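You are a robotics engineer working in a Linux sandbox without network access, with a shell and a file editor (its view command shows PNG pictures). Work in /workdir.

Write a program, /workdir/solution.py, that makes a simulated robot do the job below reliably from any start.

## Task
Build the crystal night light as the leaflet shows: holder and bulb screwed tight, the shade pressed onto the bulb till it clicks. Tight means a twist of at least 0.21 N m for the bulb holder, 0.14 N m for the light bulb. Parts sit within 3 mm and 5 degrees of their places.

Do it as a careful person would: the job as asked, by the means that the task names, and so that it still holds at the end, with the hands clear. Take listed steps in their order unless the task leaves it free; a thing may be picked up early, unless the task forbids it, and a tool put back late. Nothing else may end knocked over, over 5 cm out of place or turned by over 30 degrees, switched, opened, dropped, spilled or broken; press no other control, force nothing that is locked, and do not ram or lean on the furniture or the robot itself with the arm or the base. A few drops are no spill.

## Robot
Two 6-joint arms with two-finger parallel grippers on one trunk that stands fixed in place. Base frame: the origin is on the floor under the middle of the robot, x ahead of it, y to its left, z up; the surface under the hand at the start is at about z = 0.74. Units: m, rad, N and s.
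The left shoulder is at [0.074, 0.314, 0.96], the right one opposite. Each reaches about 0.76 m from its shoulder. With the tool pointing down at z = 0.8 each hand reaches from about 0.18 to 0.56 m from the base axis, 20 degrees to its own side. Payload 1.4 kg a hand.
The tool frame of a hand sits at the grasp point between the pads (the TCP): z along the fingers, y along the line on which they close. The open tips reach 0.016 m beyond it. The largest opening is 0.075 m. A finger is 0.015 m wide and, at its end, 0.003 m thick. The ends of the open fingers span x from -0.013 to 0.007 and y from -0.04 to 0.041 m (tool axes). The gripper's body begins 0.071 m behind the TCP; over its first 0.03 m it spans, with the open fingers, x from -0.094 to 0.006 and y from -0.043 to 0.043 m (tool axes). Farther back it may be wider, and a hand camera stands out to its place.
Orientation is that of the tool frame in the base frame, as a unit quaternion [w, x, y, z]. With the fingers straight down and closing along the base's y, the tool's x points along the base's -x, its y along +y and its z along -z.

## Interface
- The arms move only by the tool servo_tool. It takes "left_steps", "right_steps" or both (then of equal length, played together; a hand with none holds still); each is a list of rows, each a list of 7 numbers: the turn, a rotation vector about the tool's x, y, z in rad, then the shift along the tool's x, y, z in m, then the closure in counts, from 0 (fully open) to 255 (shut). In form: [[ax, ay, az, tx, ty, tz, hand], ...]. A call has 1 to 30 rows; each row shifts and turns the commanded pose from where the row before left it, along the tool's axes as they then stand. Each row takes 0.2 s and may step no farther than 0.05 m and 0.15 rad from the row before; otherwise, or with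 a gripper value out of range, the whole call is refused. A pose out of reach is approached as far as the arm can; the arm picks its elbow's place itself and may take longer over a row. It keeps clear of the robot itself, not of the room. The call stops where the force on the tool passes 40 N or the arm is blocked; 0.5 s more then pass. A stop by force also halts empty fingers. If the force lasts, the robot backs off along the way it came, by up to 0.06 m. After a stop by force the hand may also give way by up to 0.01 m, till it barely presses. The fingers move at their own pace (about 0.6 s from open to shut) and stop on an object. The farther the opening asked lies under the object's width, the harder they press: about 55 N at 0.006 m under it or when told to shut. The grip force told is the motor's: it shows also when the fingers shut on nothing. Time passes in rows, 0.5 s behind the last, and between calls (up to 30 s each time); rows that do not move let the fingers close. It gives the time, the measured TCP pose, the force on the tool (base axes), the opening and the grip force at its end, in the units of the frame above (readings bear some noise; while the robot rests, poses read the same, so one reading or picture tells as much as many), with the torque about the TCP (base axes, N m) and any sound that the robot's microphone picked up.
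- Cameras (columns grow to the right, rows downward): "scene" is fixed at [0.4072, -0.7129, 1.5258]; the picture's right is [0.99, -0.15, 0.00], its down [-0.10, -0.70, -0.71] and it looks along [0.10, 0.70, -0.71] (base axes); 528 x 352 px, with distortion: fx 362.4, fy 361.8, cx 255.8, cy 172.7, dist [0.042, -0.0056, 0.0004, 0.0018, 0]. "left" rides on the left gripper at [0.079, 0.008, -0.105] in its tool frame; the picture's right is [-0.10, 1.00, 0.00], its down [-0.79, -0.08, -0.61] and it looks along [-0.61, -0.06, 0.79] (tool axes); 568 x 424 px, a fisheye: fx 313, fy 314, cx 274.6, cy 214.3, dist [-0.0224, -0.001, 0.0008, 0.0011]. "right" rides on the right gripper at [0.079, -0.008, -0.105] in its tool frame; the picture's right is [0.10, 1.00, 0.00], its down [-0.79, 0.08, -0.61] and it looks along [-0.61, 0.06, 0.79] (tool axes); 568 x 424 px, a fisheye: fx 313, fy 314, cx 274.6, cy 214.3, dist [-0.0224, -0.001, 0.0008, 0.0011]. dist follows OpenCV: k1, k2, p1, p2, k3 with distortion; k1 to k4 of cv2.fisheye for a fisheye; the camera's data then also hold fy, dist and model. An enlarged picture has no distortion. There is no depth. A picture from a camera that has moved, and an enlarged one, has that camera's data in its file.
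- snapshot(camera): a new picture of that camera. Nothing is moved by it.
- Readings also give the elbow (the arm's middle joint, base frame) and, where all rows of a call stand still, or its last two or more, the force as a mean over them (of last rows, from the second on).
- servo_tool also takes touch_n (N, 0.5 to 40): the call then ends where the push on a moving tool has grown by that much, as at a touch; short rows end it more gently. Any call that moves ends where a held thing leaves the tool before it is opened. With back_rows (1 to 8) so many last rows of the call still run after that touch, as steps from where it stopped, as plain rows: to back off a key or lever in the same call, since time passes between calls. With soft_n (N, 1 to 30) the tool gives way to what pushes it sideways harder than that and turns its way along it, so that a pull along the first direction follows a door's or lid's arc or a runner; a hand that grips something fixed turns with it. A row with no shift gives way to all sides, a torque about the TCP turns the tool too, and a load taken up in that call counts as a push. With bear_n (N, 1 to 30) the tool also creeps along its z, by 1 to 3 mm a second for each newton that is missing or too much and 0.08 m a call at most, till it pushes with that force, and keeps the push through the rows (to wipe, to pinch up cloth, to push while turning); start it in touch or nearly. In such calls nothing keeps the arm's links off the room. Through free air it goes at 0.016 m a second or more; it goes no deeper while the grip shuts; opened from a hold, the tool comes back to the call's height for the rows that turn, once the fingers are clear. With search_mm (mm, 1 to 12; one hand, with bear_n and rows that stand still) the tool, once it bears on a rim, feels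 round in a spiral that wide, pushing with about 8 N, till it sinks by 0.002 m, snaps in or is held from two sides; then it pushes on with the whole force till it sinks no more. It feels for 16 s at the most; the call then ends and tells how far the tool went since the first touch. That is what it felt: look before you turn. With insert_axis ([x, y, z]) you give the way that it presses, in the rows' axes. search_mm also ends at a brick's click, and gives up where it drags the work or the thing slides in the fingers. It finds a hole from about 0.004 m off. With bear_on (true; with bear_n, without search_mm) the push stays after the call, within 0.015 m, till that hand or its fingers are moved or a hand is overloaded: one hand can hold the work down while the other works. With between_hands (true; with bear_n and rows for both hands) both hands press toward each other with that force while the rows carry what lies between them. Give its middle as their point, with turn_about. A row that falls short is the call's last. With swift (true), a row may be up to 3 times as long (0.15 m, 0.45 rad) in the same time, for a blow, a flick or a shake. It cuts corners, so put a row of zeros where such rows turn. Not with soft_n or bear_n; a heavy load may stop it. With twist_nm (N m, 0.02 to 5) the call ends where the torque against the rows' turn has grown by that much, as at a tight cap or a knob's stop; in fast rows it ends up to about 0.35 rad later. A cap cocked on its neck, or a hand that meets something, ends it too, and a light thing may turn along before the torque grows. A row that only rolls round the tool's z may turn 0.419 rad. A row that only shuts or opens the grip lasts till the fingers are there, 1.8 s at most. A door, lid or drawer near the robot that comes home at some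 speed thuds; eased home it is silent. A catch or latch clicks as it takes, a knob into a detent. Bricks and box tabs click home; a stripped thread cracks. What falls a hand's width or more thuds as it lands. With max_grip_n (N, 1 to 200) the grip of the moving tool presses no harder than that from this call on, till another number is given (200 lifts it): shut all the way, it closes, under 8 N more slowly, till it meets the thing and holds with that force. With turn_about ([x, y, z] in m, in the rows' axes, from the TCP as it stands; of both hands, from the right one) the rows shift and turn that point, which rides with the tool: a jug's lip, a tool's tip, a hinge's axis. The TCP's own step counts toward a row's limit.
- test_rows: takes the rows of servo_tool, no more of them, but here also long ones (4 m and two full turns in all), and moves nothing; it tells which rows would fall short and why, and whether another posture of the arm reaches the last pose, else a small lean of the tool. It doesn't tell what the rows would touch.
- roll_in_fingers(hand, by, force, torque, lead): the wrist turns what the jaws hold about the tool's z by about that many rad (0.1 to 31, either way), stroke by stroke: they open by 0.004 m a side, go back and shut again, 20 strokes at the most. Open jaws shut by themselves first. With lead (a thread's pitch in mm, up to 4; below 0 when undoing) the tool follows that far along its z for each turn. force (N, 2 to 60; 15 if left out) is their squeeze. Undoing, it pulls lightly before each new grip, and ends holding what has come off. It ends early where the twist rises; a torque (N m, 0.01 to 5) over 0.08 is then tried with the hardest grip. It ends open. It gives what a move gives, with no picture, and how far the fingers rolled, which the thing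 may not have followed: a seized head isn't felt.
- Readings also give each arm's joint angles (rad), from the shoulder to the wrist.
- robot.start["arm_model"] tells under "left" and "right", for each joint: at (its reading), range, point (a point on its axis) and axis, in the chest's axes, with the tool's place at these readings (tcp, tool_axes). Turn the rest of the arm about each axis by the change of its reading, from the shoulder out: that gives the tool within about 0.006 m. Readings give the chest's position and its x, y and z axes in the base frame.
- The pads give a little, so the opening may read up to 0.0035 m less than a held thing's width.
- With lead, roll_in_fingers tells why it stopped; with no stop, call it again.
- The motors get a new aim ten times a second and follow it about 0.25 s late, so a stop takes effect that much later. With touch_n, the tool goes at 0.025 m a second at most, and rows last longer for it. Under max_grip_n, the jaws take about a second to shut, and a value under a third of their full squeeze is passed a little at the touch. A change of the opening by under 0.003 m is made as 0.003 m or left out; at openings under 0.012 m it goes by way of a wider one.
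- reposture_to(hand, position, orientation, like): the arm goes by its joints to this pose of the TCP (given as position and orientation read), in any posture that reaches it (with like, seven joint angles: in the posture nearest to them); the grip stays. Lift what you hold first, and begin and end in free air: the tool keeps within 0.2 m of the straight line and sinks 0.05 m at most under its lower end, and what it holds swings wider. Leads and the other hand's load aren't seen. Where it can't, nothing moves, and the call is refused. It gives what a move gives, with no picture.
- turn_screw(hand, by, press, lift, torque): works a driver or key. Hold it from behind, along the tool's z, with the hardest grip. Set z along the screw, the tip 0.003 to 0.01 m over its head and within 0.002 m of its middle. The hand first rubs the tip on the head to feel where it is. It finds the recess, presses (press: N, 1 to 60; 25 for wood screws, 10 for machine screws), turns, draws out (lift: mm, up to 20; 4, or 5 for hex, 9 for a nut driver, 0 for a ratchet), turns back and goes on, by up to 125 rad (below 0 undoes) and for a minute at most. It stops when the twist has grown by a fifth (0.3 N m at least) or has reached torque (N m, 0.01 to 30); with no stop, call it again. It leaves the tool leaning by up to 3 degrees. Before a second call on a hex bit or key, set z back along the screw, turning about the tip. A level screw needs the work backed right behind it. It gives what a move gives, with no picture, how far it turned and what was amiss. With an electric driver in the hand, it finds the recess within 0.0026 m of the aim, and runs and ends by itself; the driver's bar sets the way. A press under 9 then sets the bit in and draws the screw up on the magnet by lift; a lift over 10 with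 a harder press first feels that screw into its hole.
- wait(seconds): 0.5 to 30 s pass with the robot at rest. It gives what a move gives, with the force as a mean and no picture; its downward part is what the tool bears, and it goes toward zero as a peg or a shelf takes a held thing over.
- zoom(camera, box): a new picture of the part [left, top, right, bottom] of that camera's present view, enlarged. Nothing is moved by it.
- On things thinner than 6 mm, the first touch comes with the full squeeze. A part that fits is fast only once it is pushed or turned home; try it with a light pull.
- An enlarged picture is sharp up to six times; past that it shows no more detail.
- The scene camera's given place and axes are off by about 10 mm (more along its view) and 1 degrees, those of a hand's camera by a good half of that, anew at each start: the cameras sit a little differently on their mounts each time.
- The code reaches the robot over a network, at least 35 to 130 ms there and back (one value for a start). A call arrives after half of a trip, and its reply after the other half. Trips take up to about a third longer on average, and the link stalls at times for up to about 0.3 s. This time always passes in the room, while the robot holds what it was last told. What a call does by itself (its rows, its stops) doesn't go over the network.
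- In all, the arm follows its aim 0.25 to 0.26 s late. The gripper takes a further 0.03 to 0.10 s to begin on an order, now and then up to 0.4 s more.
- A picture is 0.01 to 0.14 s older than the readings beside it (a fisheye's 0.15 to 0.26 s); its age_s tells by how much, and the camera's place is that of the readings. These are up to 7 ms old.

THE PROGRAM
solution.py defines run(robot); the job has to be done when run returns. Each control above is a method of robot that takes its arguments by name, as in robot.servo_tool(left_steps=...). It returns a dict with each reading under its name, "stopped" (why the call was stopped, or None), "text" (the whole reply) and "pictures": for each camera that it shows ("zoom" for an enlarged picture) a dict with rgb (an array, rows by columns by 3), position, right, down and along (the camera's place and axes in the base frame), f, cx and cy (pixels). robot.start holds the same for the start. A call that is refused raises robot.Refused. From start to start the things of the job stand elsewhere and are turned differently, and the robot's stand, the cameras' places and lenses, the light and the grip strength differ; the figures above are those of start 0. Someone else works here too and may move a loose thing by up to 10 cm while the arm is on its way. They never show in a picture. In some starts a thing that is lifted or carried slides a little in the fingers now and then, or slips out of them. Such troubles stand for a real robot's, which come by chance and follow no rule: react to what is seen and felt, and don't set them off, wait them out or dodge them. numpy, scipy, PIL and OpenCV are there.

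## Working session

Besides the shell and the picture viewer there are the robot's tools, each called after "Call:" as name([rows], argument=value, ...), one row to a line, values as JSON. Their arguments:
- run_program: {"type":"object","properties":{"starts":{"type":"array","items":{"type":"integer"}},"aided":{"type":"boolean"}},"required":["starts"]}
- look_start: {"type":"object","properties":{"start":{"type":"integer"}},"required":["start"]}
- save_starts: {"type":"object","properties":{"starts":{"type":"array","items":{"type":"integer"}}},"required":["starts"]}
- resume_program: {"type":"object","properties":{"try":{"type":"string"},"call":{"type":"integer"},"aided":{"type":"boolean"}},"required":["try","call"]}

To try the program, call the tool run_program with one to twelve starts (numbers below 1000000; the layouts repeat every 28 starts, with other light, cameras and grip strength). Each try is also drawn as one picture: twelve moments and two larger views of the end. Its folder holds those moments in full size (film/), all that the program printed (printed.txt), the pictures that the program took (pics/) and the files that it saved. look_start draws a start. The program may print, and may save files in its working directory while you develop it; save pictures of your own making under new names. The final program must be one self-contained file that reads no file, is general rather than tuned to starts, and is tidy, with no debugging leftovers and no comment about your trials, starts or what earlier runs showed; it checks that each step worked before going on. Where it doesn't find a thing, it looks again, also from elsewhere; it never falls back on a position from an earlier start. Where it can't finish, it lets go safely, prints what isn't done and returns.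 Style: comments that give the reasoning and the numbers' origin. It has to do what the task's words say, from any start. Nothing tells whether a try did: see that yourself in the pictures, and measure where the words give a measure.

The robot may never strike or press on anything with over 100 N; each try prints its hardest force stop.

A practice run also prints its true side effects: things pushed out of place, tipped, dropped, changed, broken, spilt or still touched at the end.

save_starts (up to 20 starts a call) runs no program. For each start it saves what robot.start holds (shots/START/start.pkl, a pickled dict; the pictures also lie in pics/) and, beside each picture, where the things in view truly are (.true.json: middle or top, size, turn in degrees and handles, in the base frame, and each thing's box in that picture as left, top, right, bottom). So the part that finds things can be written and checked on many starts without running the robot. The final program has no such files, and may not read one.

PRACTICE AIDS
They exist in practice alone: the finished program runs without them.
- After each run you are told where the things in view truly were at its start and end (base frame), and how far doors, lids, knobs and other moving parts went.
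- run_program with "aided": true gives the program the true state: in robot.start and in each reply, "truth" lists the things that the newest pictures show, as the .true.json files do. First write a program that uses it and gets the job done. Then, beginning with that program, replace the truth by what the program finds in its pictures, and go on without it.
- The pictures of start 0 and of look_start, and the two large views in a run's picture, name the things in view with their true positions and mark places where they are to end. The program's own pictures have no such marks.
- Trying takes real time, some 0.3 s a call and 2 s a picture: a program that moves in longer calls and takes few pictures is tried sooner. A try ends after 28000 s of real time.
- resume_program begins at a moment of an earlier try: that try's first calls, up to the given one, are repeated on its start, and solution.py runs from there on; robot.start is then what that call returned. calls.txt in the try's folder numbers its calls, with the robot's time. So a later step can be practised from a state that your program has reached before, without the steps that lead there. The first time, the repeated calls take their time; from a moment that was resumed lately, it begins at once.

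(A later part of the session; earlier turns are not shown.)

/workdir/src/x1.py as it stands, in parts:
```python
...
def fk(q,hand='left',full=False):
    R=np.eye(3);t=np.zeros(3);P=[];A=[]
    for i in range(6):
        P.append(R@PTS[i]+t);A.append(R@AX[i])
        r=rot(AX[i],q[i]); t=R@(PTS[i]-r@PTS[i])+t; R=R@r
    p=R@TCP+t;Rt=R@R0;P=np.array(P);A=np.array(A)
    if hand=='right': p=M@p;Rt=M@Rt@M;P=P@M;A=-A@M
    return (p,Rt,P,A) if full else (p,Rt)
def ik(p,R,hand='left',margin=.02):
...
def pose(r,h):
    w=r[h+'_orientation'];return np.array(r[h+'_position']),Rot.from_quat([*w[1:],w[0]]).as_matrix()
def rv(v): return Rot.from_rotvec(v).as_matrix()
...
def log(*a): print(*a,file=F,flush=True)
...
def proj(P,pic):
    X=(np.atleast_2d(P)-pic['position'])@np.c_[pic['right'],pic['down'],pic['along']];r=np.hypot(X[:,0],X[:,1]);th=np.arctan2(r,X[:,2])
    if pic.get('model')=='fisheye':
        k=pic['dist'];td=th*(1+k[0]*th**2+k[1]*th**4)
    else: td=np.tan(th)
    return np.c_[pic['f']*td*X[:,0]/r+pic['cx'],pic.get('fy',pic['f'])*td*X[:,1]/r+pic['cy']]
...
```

View /workdir/v/a.png

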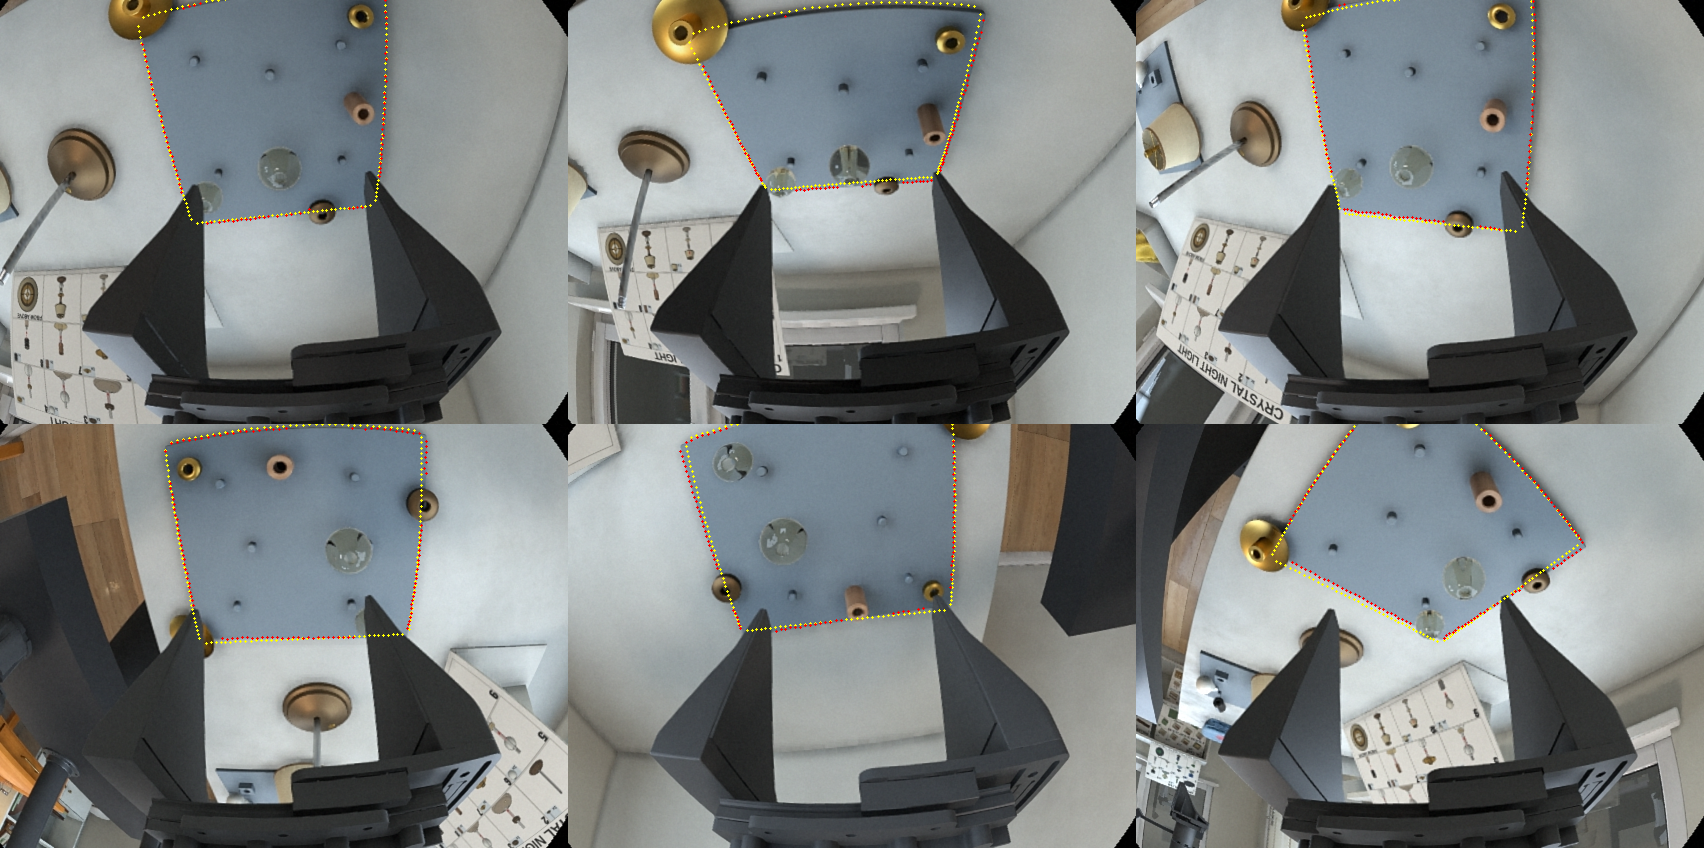

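```bash
cd /workdir; cat > an5.py <<'EOF'
import pickle,sys,numpy as np,cv2,os
os.chdir('/tmp');exec(open('/workdir/src/x1.py').read());os.chdir('/workdir')
from scipy.optimize import least_squares
np.set_printoptions(precision=2,suppress=True,linewidth=170)
def rays(u,pic):
    x=(u[:,0]-pic['cx'])/pic['f'];y=(u[:,1]-pic['cy'])/pic['fy'];td=np.hypot(x,y);k=pic['dist'];th=td.copy()
    for _ in range(5): th=td/(1+k[0]*th**2+k[1]*th**4+k[2]*th**6+k[3]*th**8)
    return np.c_[x/td*np.sin(th),y/td*np.sin(th),np.cos(th)]
def orth(A):U,_,V=np.linalg.svd(A);return U@V
run=sys.argv[1]
L,T=pickle.load(open(f'runs/{run}/log.pkl','rb'));b=T['crystal ball board']
E=[e for e in L if e[0]=='pic'][:45]
ms=[]
for e in E:
    p,R=pose(e[3],'left');pic=e[2];ms.append(np.c_[R.T@np.c_[pic['right'],pic['down'],pic['along']],R.T@(pic['position']-p)])
m=np.mean(ms,0);mR,mp=orth(m[:,:3]),m[:,3]
Q=[];D=[]
mask=cv2.dilate((np.percentile([e[2]['rgb'].mean(2) for e in E],85,axis=0)<110).astype(np.uint8),np.ones((9,9)))
for e in E:
    pic=e[2];R=orth(np.c_[pic['right'],pic['down'],pic['along']])@mR.T;q=ik(pic['position']-R@mp,R,'left',-.1);Q.append(q)
    rgb=pic['rgb'].astype(np.float32);c=proj(np.array(b['centre']),pic)[0].astype(int)
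    Bl=cv2.GaussianBlur(rgb[...,2]-rgb[...,0],(0,0),.7);lev=np.median(Bl[max(0,c[1]-30):c[1]+30,c[0]-40:c[0]+40])
    tab=np.median(Bl[(rgb.mean(2)>140)&(Bl<lev*.6)])
    up=cv2.resize(Bl,None,fx=4,fy=4,interpolation=cv2.INTER_CUBIC)>(lev+tab)/2
    cs=cv2.findContours(up.astype(np.uint8),cv2.RETR_EXTERNAL,cv2.CHAIN_APPROX_NONE)[0]
    cs=[k for k in cs if cv2.pointPolygonTest(k,(float(c[0]*4),float(c[1]*4)),False)>0]
    u=(cs[0][::12,0]-1.5)/4;ui=np.clip(u.round().astype(int),0,[567,423])
    ok=(mask[ui[:,1],ui[:,0]]==0)&(u[:,1]>2)&(u[:,0]>2)&(u[:,0]<565)
    D.append(rays(u[ok],pic))
def resid(c,R,d,x):
    d=d@R.T;t=(.748-c[2])/d[:,2];P=(c+d*t[:,None]-b['centre'])@rv([0,0,np.radians(b['yaw'])+x[12]])
    return np.maximum(abs(P[:,0])-.12-x[13],abs(P[:,1])-.13-x[13])/t*313*np.sqrt(-d[:,2])
def cam(x,q):
    p,R=fk(q+x[:6]);return p+R@(mp+x[6:9]),R@rv(x[9:12])@mR
x=np.zeros(14)
for fs in [10,3,1]:
    x=least_squares(lambda x:np.concatenate([resid(*cam(x,q),d,x) for q,d in zip(Q,D)]+[x[:6]*50,x[6:9]*500,x[9:12]*200,x[13:]*1000]),x,loss='cauchy',f_scale=fs,x_scale='jac').x
print(np.degrees(x[:6]),x[6:9]*1000,np.degrees(x[9:13]),x[13:]*1000)
out=[]
for i,e in enumerate(E):
    q=Q[i];f=lambda d:np.r_[resid(*cam(x,q+np.r_[0,0,0,d]),D[i],x),d*10]
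    d=least_squares(f,np.zeros(3),loss='cauchy',f_scale=1).x;out.append(d)
    print(i,'%.2f'%q[1:4].sum(),q[4:],np.degrees(d),'%.2f %.2f'%(np.median(abs(f(d*0))),np.median(abs(f(d)))))
pickle.dump((x,Q,out,mp,mR,D),open(f'runs/{run}/an5.pkl','wb'))
EOF
python3 an5.py 008_start19 >/tmp/o19 & python3 an5.py 008_start5 > /tmp/o5; wait; head -1 /tmp/o19; head -1 /tmp/o5; paste <(tail -n +2 /tmp/o19) <(tail -n +2 /tmp/o5 | cut -d'[' -f3)
```

```text
[ 0.58  3.07 -1.35 -2.18  1.54  0.8 ] [ 0.56 -0.21  5.06] [ 0.07 -3.63 -0.03  2.43] [-8.13]
[ 0.93 -5.19  4.7  -0.65  2.3   1.97] [-23.23  -3.91  20.14] [ 0.51  2.56  0.   -0.59] [-5.64]
0 3.33 [ 1.56 -0.01] [-0.05 -0.17 -0.07] 0.96 0.31	-0.07  0.08  0.08] 0.84 0.75
1 3.23 [ 1.56 -0.01] [-0.01 -0.09 -0.21] 0.38 0.27	-0.06  0.1   0.2 ] 0.86 0.74
2 3.16 [ 1.56 -0.01] [-0.02 -0.07 -0.14] 0.42 0.27	 0.06 -0.03  0.1 ] 0.66 0.54
3 3.07 [ 1.56 -0.02] [-0.16 -0.06 -0.08] 0.68 0.22	 0.13 -0.05  0.18] 0.86 0.59
4 2.98 [ 1.56 -0.02] [-0.31 -0.07 -0.11] 0.91 0.19	 0.11 -0.04  0.18] 0.87 0.64
5 2.89 [ 1.56 -0.02] [-0.57  0.03 -0.16] 0.65 0.25	 0.11 -0.1   0.07] 1.04 0.67
6 2.80 [ 1.56 -0.03] [-0.7   0.1  -0.21] 0.76 0.43	 0.06 -0.08 -0.16] 0.95 0.70
7 2.71 [ 1.56 -0.03] [-0.83  0.09 -0.35] 2.94 0.95	 0.11 -0.11  0.19] 1.06 0.60
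8 2.63 [ 1.55 -0.04] [-1.01 -0.23 -1.48] 5.00 1.58	 0.19 -0.17  0.46] 2.07 0.73
9 2.79 [ 1.56 -0.03] [-0.77  0.17 -0.21] 1.27 0.54	 0.03  0.01 -0.06] 0.72 0.61
10 2.97 [ 1.56 -0.03] [-0.41  0.19  0.07] 1.00 0.20	-0.01  0.03  0.21] 0.73 0.72
11 3.05 [ 1.56 -0.03] [-0.2   0.15  0.08] 0.94 0.26	-0.02  0.08  0.32] 0.89 0.71
12 3.13 [ 1.56 -0.03] [-0.08  0.08  0.08] 0.46 0.23	-0.16  0.04  0.41] 0.79 0.55
13 3.22 [ 1.56 -0.03] [ 0.03  0.13 -0.05] 0.61 0.36	-0.2   0.05  0.17] 1.14 0.63
14 3.31 [ 1.57 -0.03] [-0.1   0.18  0.45] 0.72 0.30	-0.08  0.06 -0.12] 0.80 0.57
15 3.27 [1.89 0.31] [ 0.27 -0.31  0.7 ] 2.45 1.06	-0.06  0.31 -1.43] 18.53 18.07
16 3.19 [1.76 0.17] [0.3  0.03 0.72] 1.30 0.59	 0.    0.12 -0.62] 2.73 1.64
17 3.18 [1.67 0.07] [ 0.2  -0.08  0.11] 0.59 0.49	-0.    0.01 -0.19] 0.70 0.69
18 3.17 [ 1.58 -0.02] [ 0.09  0.04 -0.02] 0.42 0.27	-0.18  0.03  0.2 ] 0.84 0.53
19 3.17 [ 1.49 -0.11] [ 0.03  0.07 -0.49] 0.46 0.24	-0.17 -0.09  0.45] 1.20 0.47
20 3.17 [ 1.41 -0.2 ] [-0.04  0.13 -1.07] 0.94 0.42	-0.26 -0.09  0.75] 1.67 0.55
21 3.27 [ 1.26 -0.37] [-0.1   0.18 -2.41] 1.96 0.98	-0.29 -0.2   0.98] 2.35 0.78
22 3.20 [ 1.39 -0.22] [ 0.01 -0.01 -1.21] 0.83 0.37	-0.1  -0.06  0.85] 1.18 0.58
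23 3.18 [ 1.47 -0.13] [-0.01 -0.02 -0.52] 0.22 0.21	0.05 0.01 0.66] 0.85 0.60
24 3.17 [ 1.56 -0.04] [ 0.01 -0.05 -0.13] 0.31 0.20	0.06 0.06 0.36] 0.68 0.56
25 3.17 [1.64 0.05] [ 0.18 -0.14  0.14] 0.90 0.43	 0.07  0.02 -0.12] 0.76 0.81
26 3.17 [1.73 0.14] [ 0.21 -0.14  0.41] 1.22 0.54	 0.01  0.21 -0.42] 2.40 1.21
27 3.16 [ 1.58 -0.51] [ 0.07  0.05 -0.79] 0.94 0.46	-0.11 -0.12  0.79] 1.32 0.61
28 3.16 [ 1.58 -1.01] [ 0.08  0.29 -0.8 ] 1.72 1.32	-0.03  0.09  0.52] 1.59 1.27
29 3.16 [ 1.58 -1.53] [0.03 0.06 0.51] 2.31 2.42	0.08 0.22 0.1 ] 1.62 0.67
30 3.14 [ 1.58 -1.04] [-0.    0.21 -1.32] 1.04 1.19	-0.08 -0.33  1.59] 1.46 1.19
31 3.13 [ 1.58 -0.04] [-0.02 -0.04 -0.38] 0.31 0.24	-0.17 -0.08 -0.1 ] 1.00 0.53
32 3.13 [1.58 0.62] [-0.03 -0.07  0.44] 0.90 0.54	-0.03 -0.01 -1.05] 1.17 0.60
33 3.16 [1.58 1.47] [ 0.06 -0.31  1.58] 1.43 0.59	 0.19  0.21 -1.51] 2.55 0.93
34 3.16 [1.45 1.35] [0.05 0.07 1.2 ] 1.05 0.47	-0.07  0.15 -0.41] 1.08 0.72
35 3.23 [1.34 1.22] [0.22 0.08 0.86] 8.15 7.48	-0.11 -0.01 -0.35] 1.16 0.72
	-0.12 -0.2   0.09] 1.60 0.89
	 0.01  0.09 -0.04] 0.77 0.71
	-0.09  0.22 -0.69] 2.94 3.64
	-0.29  0.39 -1.52] 3.69 2.86
	 0.08 -0.06 -0.61] 2.08 2.40
	-0.21  0.13  0.6 ] 1.72 1.08
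	-0.01 -0.28 -0.89] 1.82 0.92
	 0.21  0.61 -1.68] 2.98 0.85
	-0.18 -0.3   0.62] 3.08 2.36/workdir/an5.py:32: RuntimeWarning: invalid value encountered in sqrt
  return np.maximum(abs(P[:,0])-.12-x[13],abs(P[:,1])-.13-x[13])/t*313*np.sqrt(-d[:,2])
Traceback (most recent call last):
  File "/workdir/an5.py", line 42, in <module>
    d=least_squares(f,np.zeros(3),loss='cauchy',f_scale=1).x;out.append(d)
      ~~~~~~~~~~~~~^^^^^^^^^^^^^^^^^^^^^^^^^^^^^^^^^^^^^^^
ValueError: array must not contain infs or NaNs
```

```bash
cd /workdir && ls && ls runs && cat src/x1.py
```

```text
an1.py
an2.py
an3.py
an4.py
an5.py
kin.py
kin0.py
mont.py
pics
reach.py
runs
shots
solution.py
src
start0
v
001_start0
003_start0
004_start0
004_start2
004_start4
005_start0
005_start3
006_start0
007_start0
008_start19
008_start5
import numpy as np
from scipy.spatial.transform import Rotation as Rot
PTS=np.array([[.06,.3,-.0409],[.08,.3,0],[.08,.3,.264],[.02,.3,.509],[-.0195,.3,.583],[.02,.2648,.583]])+[0,0,.96]
AX=np.array([[0,0,-1.],[0,1,0],[0,1,0],[0,1,0],[-1,0,0],[0,1,0]])
TCP=np.array([.064,.1338,.583+.96]); R0=np.array([[1.,0,0],[0,0,-1],[0,1,0]])
LO=np.array([-2.58309,-1.53589,0.03491,-1.53589,0.03491,-2.05949]);HI=np.array([3.01942,2.05949,3.05433,1.53589,3.10669,2.05949])
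M=np.diag([1.,-1,1])
def rot(a,t):
    K=np.array([[0,-a[2],a[1]],[a[2],0,-a[0]],[-a[1],a[0],0]]);return np.eye(3)+np.sin(t)*K+(1-np.cos(t))*K@K
def fk(q,hand='left',full=False):
    R=np.eye(3);t=np.zeros(3);P=[];A=[]
    for i in range(6):
        P.append(R@PTS[i]+t);A.append(R@AX[i])
        r=rot(AX[i],q[i]); t=R@(PTS[i]-r@PTS[i])+t; R=R@r
    p=R@TCP+t;Rt=R@R0;P=np.array(P);A=np.array(A)
    if hand=='right': p=M@p;Rt=M@Rt@M;P=P@M;A=-A@M
    return (p,Rt,P,A) if full else (p,Rt)
def ik(p,R,hand='left',margin=.02):
    p=np.array(p,float)
    if hand=='right': p=M@p;R=M@R@M
    W=p-.044*R[:,0]-.1662*R[:,2]-[.06,.3,.96]
    q1=-np.arctan2(W[1],W[0]);Z=rot([0,0,1.],q1);W=Z@W;R=Z@R
    q5=np.arccos(np.clip(-R[1,2],-1,1));sg=np.arctan2(R[0,2],R[2,2])%(2*np.pi)
    x=W[0]-.074*np.sin(sg)-.02;z=W[2]-.074*np.cos(sg)
    l1,l2,be=.264,np.hypot(.06,.245),np.arctan2(.06,.245)
    c=(x*x+z*z-l1*l1-l2*l2)/(2*l1*l2)
    if abs(c)>.97: return None
    e=np.arccos(c);q2=np.arctan2(x,z)-np.arctan2(l2*np.sin(e),l1+l2*c);q3=e+be
    lx=np.array([np.cos(sg),0,-np.sin(sg)]);q6=np.arctan2(R[:,1]@lx,R[:,0]@lx)
    q=np.array([q1,q2,q3,sg-q2-q3,q5,q6])
    return q if np.all(q>LO+margin) and np.all(q<HI-margin) else None
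import pickle,time
def pose(r,h):
    w=r[h+'_orientation'];return np.array(r[h+'_position']),Rot.from_quat([*w[1:],w[0]]).as_matrix()
def rv(v): return Rot.from_rotvec(v).as_matrix()
DOWN=np.diag([-1.,1,-1])
def ori(yaw=0,pitch=0,roll=0):
    return rv([0,0,np.radians(yaw)])@DOWN@rv([0,np.radians(pitch),0])@rv([np.radians(roll),0,0])
LOG=[]
F=open('log.txt','w')
np.set_printoptions(precision=4,suppress=True,linewidth=200)
def log(*a): print(*a,file=F,flush=True)
STD=('left_','right_','chest','text','truth','time','stopped','pictures','left joints','right joints')
class Arm:
    def __init__(s,robot,h):
        s.robot=robot;s.h=h;s.g=0;s.r=robot.start;s.qc=s.q()
    def q(s): return np.delete(s.r[s.h+'_joint angles'],2)
    def play(s,Q,still=3,**kw):
        rows=[];p,R=fk(s.qc,s.h)
        for q in Q:
            p2,R2=fk(q,s.h);rows.append([*Rot.from_matrix(R.T@R2).as_rotvec(),*(R.T@(p2-p)),s.g]);p,R=p2,R2;s.qc=np.array(q)
        rows+=[[0]*6+[s.g]]*still
        for i in range(0,len(rows),30):
            s.r=s.robot.servo_tool(**{s.h+'_steps':[[float(x) for x in r] for r in rows[i:i+30]]},**kw)
            s.note()
            if s.r['stopped'] or any('out of reach' in k for k in s.r): s.qc=s.q();break
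    def note(s):
        log(s.h,s.r['time'],s.r['stopped'],np.array(s.r[s.h+'_position']),(s.q()-s.qc)*1000,s.r[s.h+'_contact_force'],s.r[s.h+'_gripper_width'],{k:v for k,v in s.r.items() if not k.startswith(STD)})
        LOG.append(('move',s.h,s.qc.copy(),{k:v for k,v in s.r.items() if k!='pictures'}))
    def goq(s,q,step=.04,**kw):
        n=1
        while True:
            Q=[s.qc+(q-s.qc)*i/n for i in range(n+1)];P=[fk(x,s.h) for x in Q]
            if all(np.linalg.norm(a[0]-b[0])<step and Rot.from_matrix(a[1].T@b[1]).magnitude()<.14 for a,b in zip(P,P[1:])):break
            n+=1
        s.play(Q[1:],**kw)
    def go(s,p,R,**kw):
        q=ik(p,R,s.h)
        if q is None: log('UNREACH',p);return
        s.goq(q,**kw)
    def snap(s):
        r=s.robot.snapshot(camera=s.h);LOG.append(('pic',s.h,r['pictures'][s.h],{k:v for k,v in s.r.items() if k!='pictures'}));return r
def proj(P,pic):
    X=(np.atleast_2d(P)-pic['position'])@np.c_[pic['right'],pic['down'],pic['along']];r=np.hypot(X[:,0],X[:,1]);th=np.arctan2(r,X[:,2])
    if pic.get('model')=='fisheye':
        k=pic['dist'];td=th*(1+k[0]*th**2+k[1]*th**4)
    else: td=np.tan(th)
    return np.c_[pic['f']*td*X[:,0]/r+pic['cx'],pic.get('fy',pic['f'])*td*X[:,1]/r+pic['cy']]
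def zoom(robot,cam,u,half,tag,A=None):
    W,H=(528,352) if cam=='scene' else (568,424)
    u=np.clip(u,[half,half],[W-half,H-half])
    r=robot.zoom(camera=cam,box=[int(u[0]-half),int(u[1]-half),int(u[0]+half),int(u[1]+half)])
    LOG.append(('zoom',tag,r['pictures']['zoom'],None if A is None else {k:v for k,v in A.r.items() if k!='pictures'}))
    return r['pictures']['zoom']
```

```bash
cd /workdir && cat an5.py && cat src/e5.py && cat mont.py && cat shots/5/pics/*scene*.true.json | head -c 3000
```

```text
import pickle,sys,numpy as np,cv2,os
os.chdir('/tmp');exec(open('/workdir/src/x1.py').read());os.chdir('/workdir')
from scipy.optimize import least_squares
np.set_printoptions(precision=2,suppress=True,linewidth=170)
def rays(u,pic):
    x=(u[:,0]-pic['cx'])/pic['f'];y=(u[:,1]-pic['cy'])/pic['fy'];td=np.hypot(x,y);k=pic['dist'];th=td.copy()
    for _ in range(5): th=td/(1+k[0]*th**2+k[1]*th**4+k[2]*th**6+k[3]*th**8)
    return np.c_[x/td*np.sin(th),y/td*np.sin(th),np.cos(th)]
def orth(A):U,_,V=np.linalg.svd(A);return U@V
run=sys.argv[1]
L,T=pickle.load(open(f'runs/{run}/log.pkl','rb'));b=T['crystal ball board']
E=[e for e in L if e[0]=='pic'][:45]
ms=[]
for e in E:
    p,R=pose(e[3],'left');pic=e[2];ms.append(np.c_[R.T@np.c_[pic['right'],pic['down'],pic['along']],R.T@(pic['position']-p)])
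m=np.mean(ms,0);mR,mp=orth(m[:,:3]),m[:,3]
Q=[];D=[]
mask=cv2.dilate((np.percentile([e[2]['rgb'].mean(2) for e in E],85,axis=0)<110).astype(np.uint8),np.ones((9,9)))
for e in E:
    pic=e[2];R=orth(np.c_[pic['right'],pic['down'],pic['along']])@mR.T;q=ik(pic['position']-R@mp,R,'left',-.1);Q.append(q)
    rgb=pic['rgb'].astype(np.float32);c=proj(np.array(b['centre']),pic)[0].astype(int)
    Bl=cv2.GaussianBlur(rgb[...,2]-rgb[...,0],(0,0),.7);lev=np.median(Bl[max(0,c[1]-30):c[1]+30,c[0]-40:c[0]+40])
    tab=np.median(Bl[(rgb.mean(2)>140)&(Bl<lev*.6)])
    up=cv2.resize(Bl,None,fx=4,fy=4,interpolation=cv2.INTER_CUBIC)>(lev+tab)/2
    cs=cv2.findContours(up.astype(np.uint8),cv2.RETR_EXTERNAL,cv2.CHAIN_APPROX_NONE)[0]
    cs=[k for k in cs if cv2.pointPolygonTest(k,(float(c[0]*4),float(c[1]*4)),False)>0]
    u=(cs[0][::12,0]-1.5)/4;ui=np.clip(u.round().astype(int),0,[567,423])
    ok=(mask[ui[:,1],ui[:,0]]==0)&(u[:,1]>2)&(u[:,0]>2)&(u[:,0]<565)
    D.append(rays(u[ok],pic))
def resid(c,R,d,x):
    d=d@R.T;t=(.748-c[2])/d[:,2];P=(c+d*t[:,None]-b['centre'])@rv([0,0,np.radians(b['yaw'])+x[12]])
    return np.maximum(abs(P[:,0])-.12-x[13],abs(P[:,1])-.13-x[13])/t*313*np.sqrt(-d[:,2])
def cam(x,q):
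    p,R=fk(q+x[:6]);return p+R@(mp+x[6:9]),R@rv(x[9:12])@mR
x=np.zeros(14)
for fs in [10,3,1]:
    x=least_squares(lambda x:np.concatenate([resid(*cam(x,q),d,x) for q,d in zip(Q,D)]+[x[:6]*50,x[6:9]*500,x[9:12]*200,x[13:]*1000]),x,loss='cauchy',f_scale=fs,x_scale='jac').x
print(np.degrees(x[:6]),x[6:9]*1000,np.degrees(x[9:13]),x[13:]*1000)
out=[]
for i,e in enumerate(E):
    q=Q[i];f=lambda d:np.r_[resid(*cam(x,q+np.r_[0,0,0,d]),D[i],x),d*10]
    d=least_squares(f,np.zeros(3),loss='cauchy',f_scale=1).x;out.append(d)
    print(i,'%.2f'%q[1:4].sum(),q[4:],np.degrees(d),'%.2f %.2f'%(np.median(abs(f(d*0))),np.median(abs(f(d)))))
pickle.dump((x,Q,out,mp,mR,D),open(f'runs/{run}/an5.pkl','wb'))
def run(robot):
    L=Arm(robot,'left');R=Arm(robot,'right')
    T={t['name']:t for t in robot.start['truth']}
    b=np.array(T['crystal ball board']['centre'])
    R.go([.27,-.4,1.0],ori(0,-10))
    cam=np.array([.079,0,-.105])
    def aim(A,c,O,d,ang=18):
        al=np.array([-np.sin(np.radians(ang)),0,np.cos(np.radians(ang))])
        for dd in [d,d-.02,d-.04,d-.06]:
            p=c-O@(cam+al*dd)
            if ik(p,O,A.h) is not None and p[2]>.83: A.go(p,O,still=4);return True
        log('skip');return False
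    seq=[(0,p,0) for p in [15,10,5,0,-5,-10,-15,-20,-25,-30,-20,-10,-5,0,5,10]]+[(0,0,r) for r in [-20,-10,-5,0,5,10,20,10,5,0,-5,-10]]+[(y,0,0) for y in [-30,-60,-90,-60,0,40,90]]+[(90,p,0) for p in [8,15,25,15]]+[(-90,p,0) for p in [15,25,8]]+[(-45,15,0),(45,15,0),(45,-20,0),(-45,-20,0)]
    for y,p,r in seq:
        if aim(L,b,ori(y,p,r),.33): L.snap()
    L.go([.3,.3,.98],ori(0,0));pic=L.snap()['pictures']['left']
    for g in [0,120,255]:
        L.g=g;L.play([],still=5);p,Rt=pose(L.r,'left');w=L.r['left_gripper_width']
        for sgn in [-1,1]:zoom(robot,'left',proj(p+Rt@[0,sgn*w/2,.008],pic)[0],47,'tip',L)
    L.g=0
    for n in ['bronze collar','brass bead','candle sleeve','large crystal ball','small crystal ball','drip dish','night light foot']:
        c=np.array(T[n]['centre']);az=np.degrees(np.arctan2(c[1]-.3,c[0]-.06))
        if n.endswith('foot'): c[2]=.755
        for da in [0,40,-40,70,-70]:
            O=ori(az+da,-45);p=c-rv([0,0,np.radians(az+da)])@[.085,0,0];p[2]=.815
            q=ik(p,O,'left')
            if q is not None and p[0]>.28 and (O@cam+p)[0]>.2: break
        else: continue
        L.go(p+[0,0,.1],O,still=0);L.go(p,O);pic=L.snap()['pictures']['left']
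        zoom(robot,'left',proj(c,pic)[0],95 if n.endswith('foot') else 70,n,L);L.go(p+[0,0,.1],O,still=0)
    pickle.dump((LOG,T),open('log.pkl','wb'))
import sys
from PIL import Image, ImageDraw
def mont(files,out,cols=2,scale=1.0,label=True):
    ims=[Image.open(f).convert('RGB') for f in files]
    w=int(max(i.width for i in ims)*scale);h=int(max(i.height for i in ims)*scale)
    rows=(len(ims)+cols-1)//cols
    M=Image.new('RGB',(w*cols,h*rows))
    for k,(i,f) in enumerate(zip(ims,files)):
        i=i.resize((int(i.width*scale),int(i.height*scale)),Image.LANCZOS)
        if label: ImageDraw.Draw(i).text((3,3),'/'.join(f.split('/')[-3:]),fill=(255,255,0))
        M.paste(i,((k%cols)*w,(k//cols)*h))
    M.save(out)
if __name__=='__main__':
    mont(sys.argv[4:],sys.argv[1],int(sys.argv[2]),float(sys.argv[3]))
{"time_s": 0.0, "things": [{"name": "night light foot", "centre": [0.426, 0.094, 0.838], "size": [0.104, 0.104, 0.196], "yaw": 46.0, "tilt": 0, "foot_top_z": [0.74, 0.936], "box": [200, 137, 246, 195]}, {"name": "bronze collar", "centre": [0.524, 0.394, 0.754], "size": [0.034, 0.034, 0.012], "yaw": -17.0, "tilt": 0, "foot_top_z": [0.748, 0.76], "box": [105, 97, 121, 112]}, {"name": "large crystal ball", "centre": [0.447, 0.344, 0.769], "size": [0.046, 0.046, 0.042], "yaw": -70.0, "tilt": 2, "foot_top_z": [0.747, 0.791], "box": [109, 125, 130, 145]}, {"name": "brass bead", "centre": [0.293, 0.43, 0.754], "size": [0.024, 0.024, 0.012], "yaw": -107.0, "tilt": 0, "foot_top_z": [0.748, 0.76], "box": [54, 184, 67, 196]}, {"name": "small crystal ball", "centre": [0.48, 0.259, 0.764], "size": [0.037, 0.037, 0.033], "yaw": 177.0, "tilt": 0, "foot_top_z": [0.748, 0.781], "box": [152, 123, 169, 140]}, {"name": "drip dish", "centre": [0.26, 0.224, 0.755], "size": [0.068, 0.068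, 0.022], "yaw": 35.0, "tilt": 13, "foot_top_z": [0.733, 0.776], "box": [129, 211, 160, 243]}, {"name": "candle sleeve", "centre": [0.384, 0.426, 0.767], "size": [0.022, 0.022, 0.038], "yaw": 55.0, "tilt": 0, "foot_top_z": [0.748, 0.786], "box": [70, 144, 78, 157]}, {"name": "bulb holder", "centre": [0.319, -0.328, 0.763], "size": [0.03, 0.03, 0.038], "yaw": 21.0, "tilt": 90, "foot_top_z": [0.746, 0.78], "box": [393, 257, 416, 273]}, {"name": "light bulb", "centre": [0.273, -0.223, 0.764], "size": [0.042, 0.04, 0.07], "yaw": -134.0, "tilt": 73, "foot_top_z": [0.735, 0.793], "box": [334, 263, 363, 287]}, {"name": "small lampshade", "centre": [0.414, -0.114, 0.795], "size": [0.123, 0.123, 0.094], "yaw": -111.0, "tilt": 0, "foot_top_z": [0.748, 0.842], "box": [284, 170, 340, 227]}, {"name": "crystal ball board", "centre": [0.4, 0.344, 0.749], "size": [0.24, 0.26, 0.018], "yaw": -88.0, "tilt": 0, "foot_top_z": [0.74, 0.758], "box": [45, 97, 182, 219]}, {"name": "lampshade board", "centre": [0.375, -0.213, 0.751], "size": [0.24, 0.26, 0.022], "yaw": -83.0, "tilt": 0, "foot_top_z": [0.74, 0.762], "box": [291, 165, 410, 296]}, {"name": "folded blue t-shirt", "centre": [0.415, -0.66, 0.771], "size": [0.189, 0.229, 0.021], "yaw": -89.0, "tilt": 0, "foot_top_z": [0.761, 0.782]}, {"name": "folded blue t-shirt", "centre": [0.425, -0.656, 0.75], "size": [0.189, 0.229, 0.021], "yaw": -91.0, "tilt": 0, "foot_top_z": [0.738, 0.762]}]}
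```

```bash
cd /workdir && ls start0/pics runs/008_start5 runs/008_start5/pics | head -120; ls v; ls shots/5 shots/5/pics
```

```text
runs/008_start5:
an4.pkl
an5.pkl
calls.txt
film
film.png
log.pkl
log.txt
pics
printed.txt
solution.py

runs/008_start5/pics:
000_left.json
000_left.png
000_right.json
000_right.png
000_scene.json
000_scene.png
003_left.json
003_left.png
006_left.json
006_left.png
008_left.json
008_left.png
010_left.json
010_left.png
012_left.json
012_left.png
015_left.json
015_left.png
017_left.json
017_left.png
019_left.json
019_left.png
022_left.json
022_left.png
024_left.json
024_left.png
026_left.json
026_left.png
029_left.json
029_left.png
031_left.json
031_left.png
033_left.json
033_left.png
036_left.json
036_left.png
038_left.json
038_left.png
040_left.json
040_left.png
043_left.json
043_left.png
045_left.json
045_left.png
047_left.json
047_left.png
049_left.json
049_left.png
052_left.json
052_left.png
054_left.json
054_left.png
057_left.json
057_left.png
059_left.json
059_left.png
061_left.json
061_left.png
063_left.json
063_left.png
066_left.json
066_left.png
068_left.json
068_left.png
071_left.json
071_left.png
073_left.json
073_left.png
076_left.json
076_left.png
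078_left.json
078_left.png
081_left.json
081_left.png
083_left.json
083_left.png
085_left.json
085_left.png
088_left.json
088_left.png
090_left.json
090_left.png
093_left.json
093_left.png
095_left.json
095_left.png
097_left.json
097_left.png
100_left.json
100_left.png
102_left.json
102_left.png
105_left.json
105_left.png
107_left.json
107_left.png
110_left.json
110_left.png
112_zoom.json
112_zoom.png
113_zoom.json
113_zoom.png
115_zoom.json
115_zoom.png
116_zoom.json
116_zoom.png
119_zoom.json
a.png
b.png
c.png
shots/5:
pics
start.pkl

shots/5/pics:
000_left.json
000_left.png
000_left.true.json
000_right.json
000_right.png
000_right.true.json
000_scene.json
000_scene.png
000_scene.true.json
```

View /workdir/start0/pics/000_scene.png

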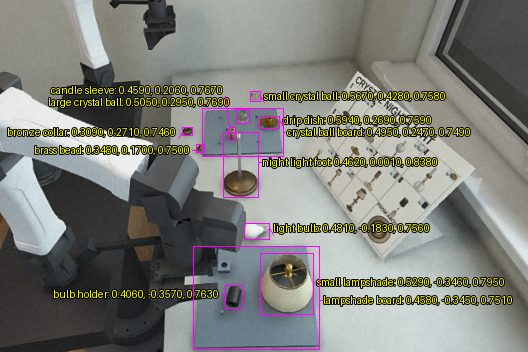

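```bash
cd /workdir && ls runs/008_start5/pics/*zoom.png runs/008_start19/pics/*zoom.png; python3 mont.py v/a.png 4 0.6 $(ls runs/008_start5/pics/*zoom.png | tail -n +7) $(ls runs/008_start19/pics/*zoom.png | tail -n +7); python3 mont.py v/b.png 3 0.6 $(ls runs/008_start5/pics/*zoom.png | head -6)
```

```text
runs/008_start19/pics/111_zoom.png
runs/008_start19/pics/112_zoom.png
runs/008_start19/pics/114_zoom.png
runs/008_start19/pics/115_zoom.png
runs/008_start19/pics/118_zoom.png
runs/008_start19/pics/119_zoom.png
runs/008_start19/pics/123_zoom.png
runs/008_start19/pics/129_zoom.png
runs/008_start19/pics/135_zoom.png
runs/008_start19/pics/140_zoom.png
runs/008_start19/pics/146_zoom.png
runs/008_start19/pics/152_zoom.png
runs/008_start5/pics/112_zoom.png
runs/008_start5/pics/113_zoom.png
runs/008_start5/pics/115_zoom.png
runs/008_start5/pics/116_zoom.png
runs/008_start5/pics/119_zoom.png
runs/008_start5/pics/120_zoom.png
runs/008_start5/pics/124_zoom.png
runs/008_start5/pics/130_zoom.png
runs/008_start5/pics/136_zoom.png
runs/008_start5/pics/141_zoom.png
runs/008_start5/pics/147_zoom.png
runs/008_start5/pics/153_zoom.png
```

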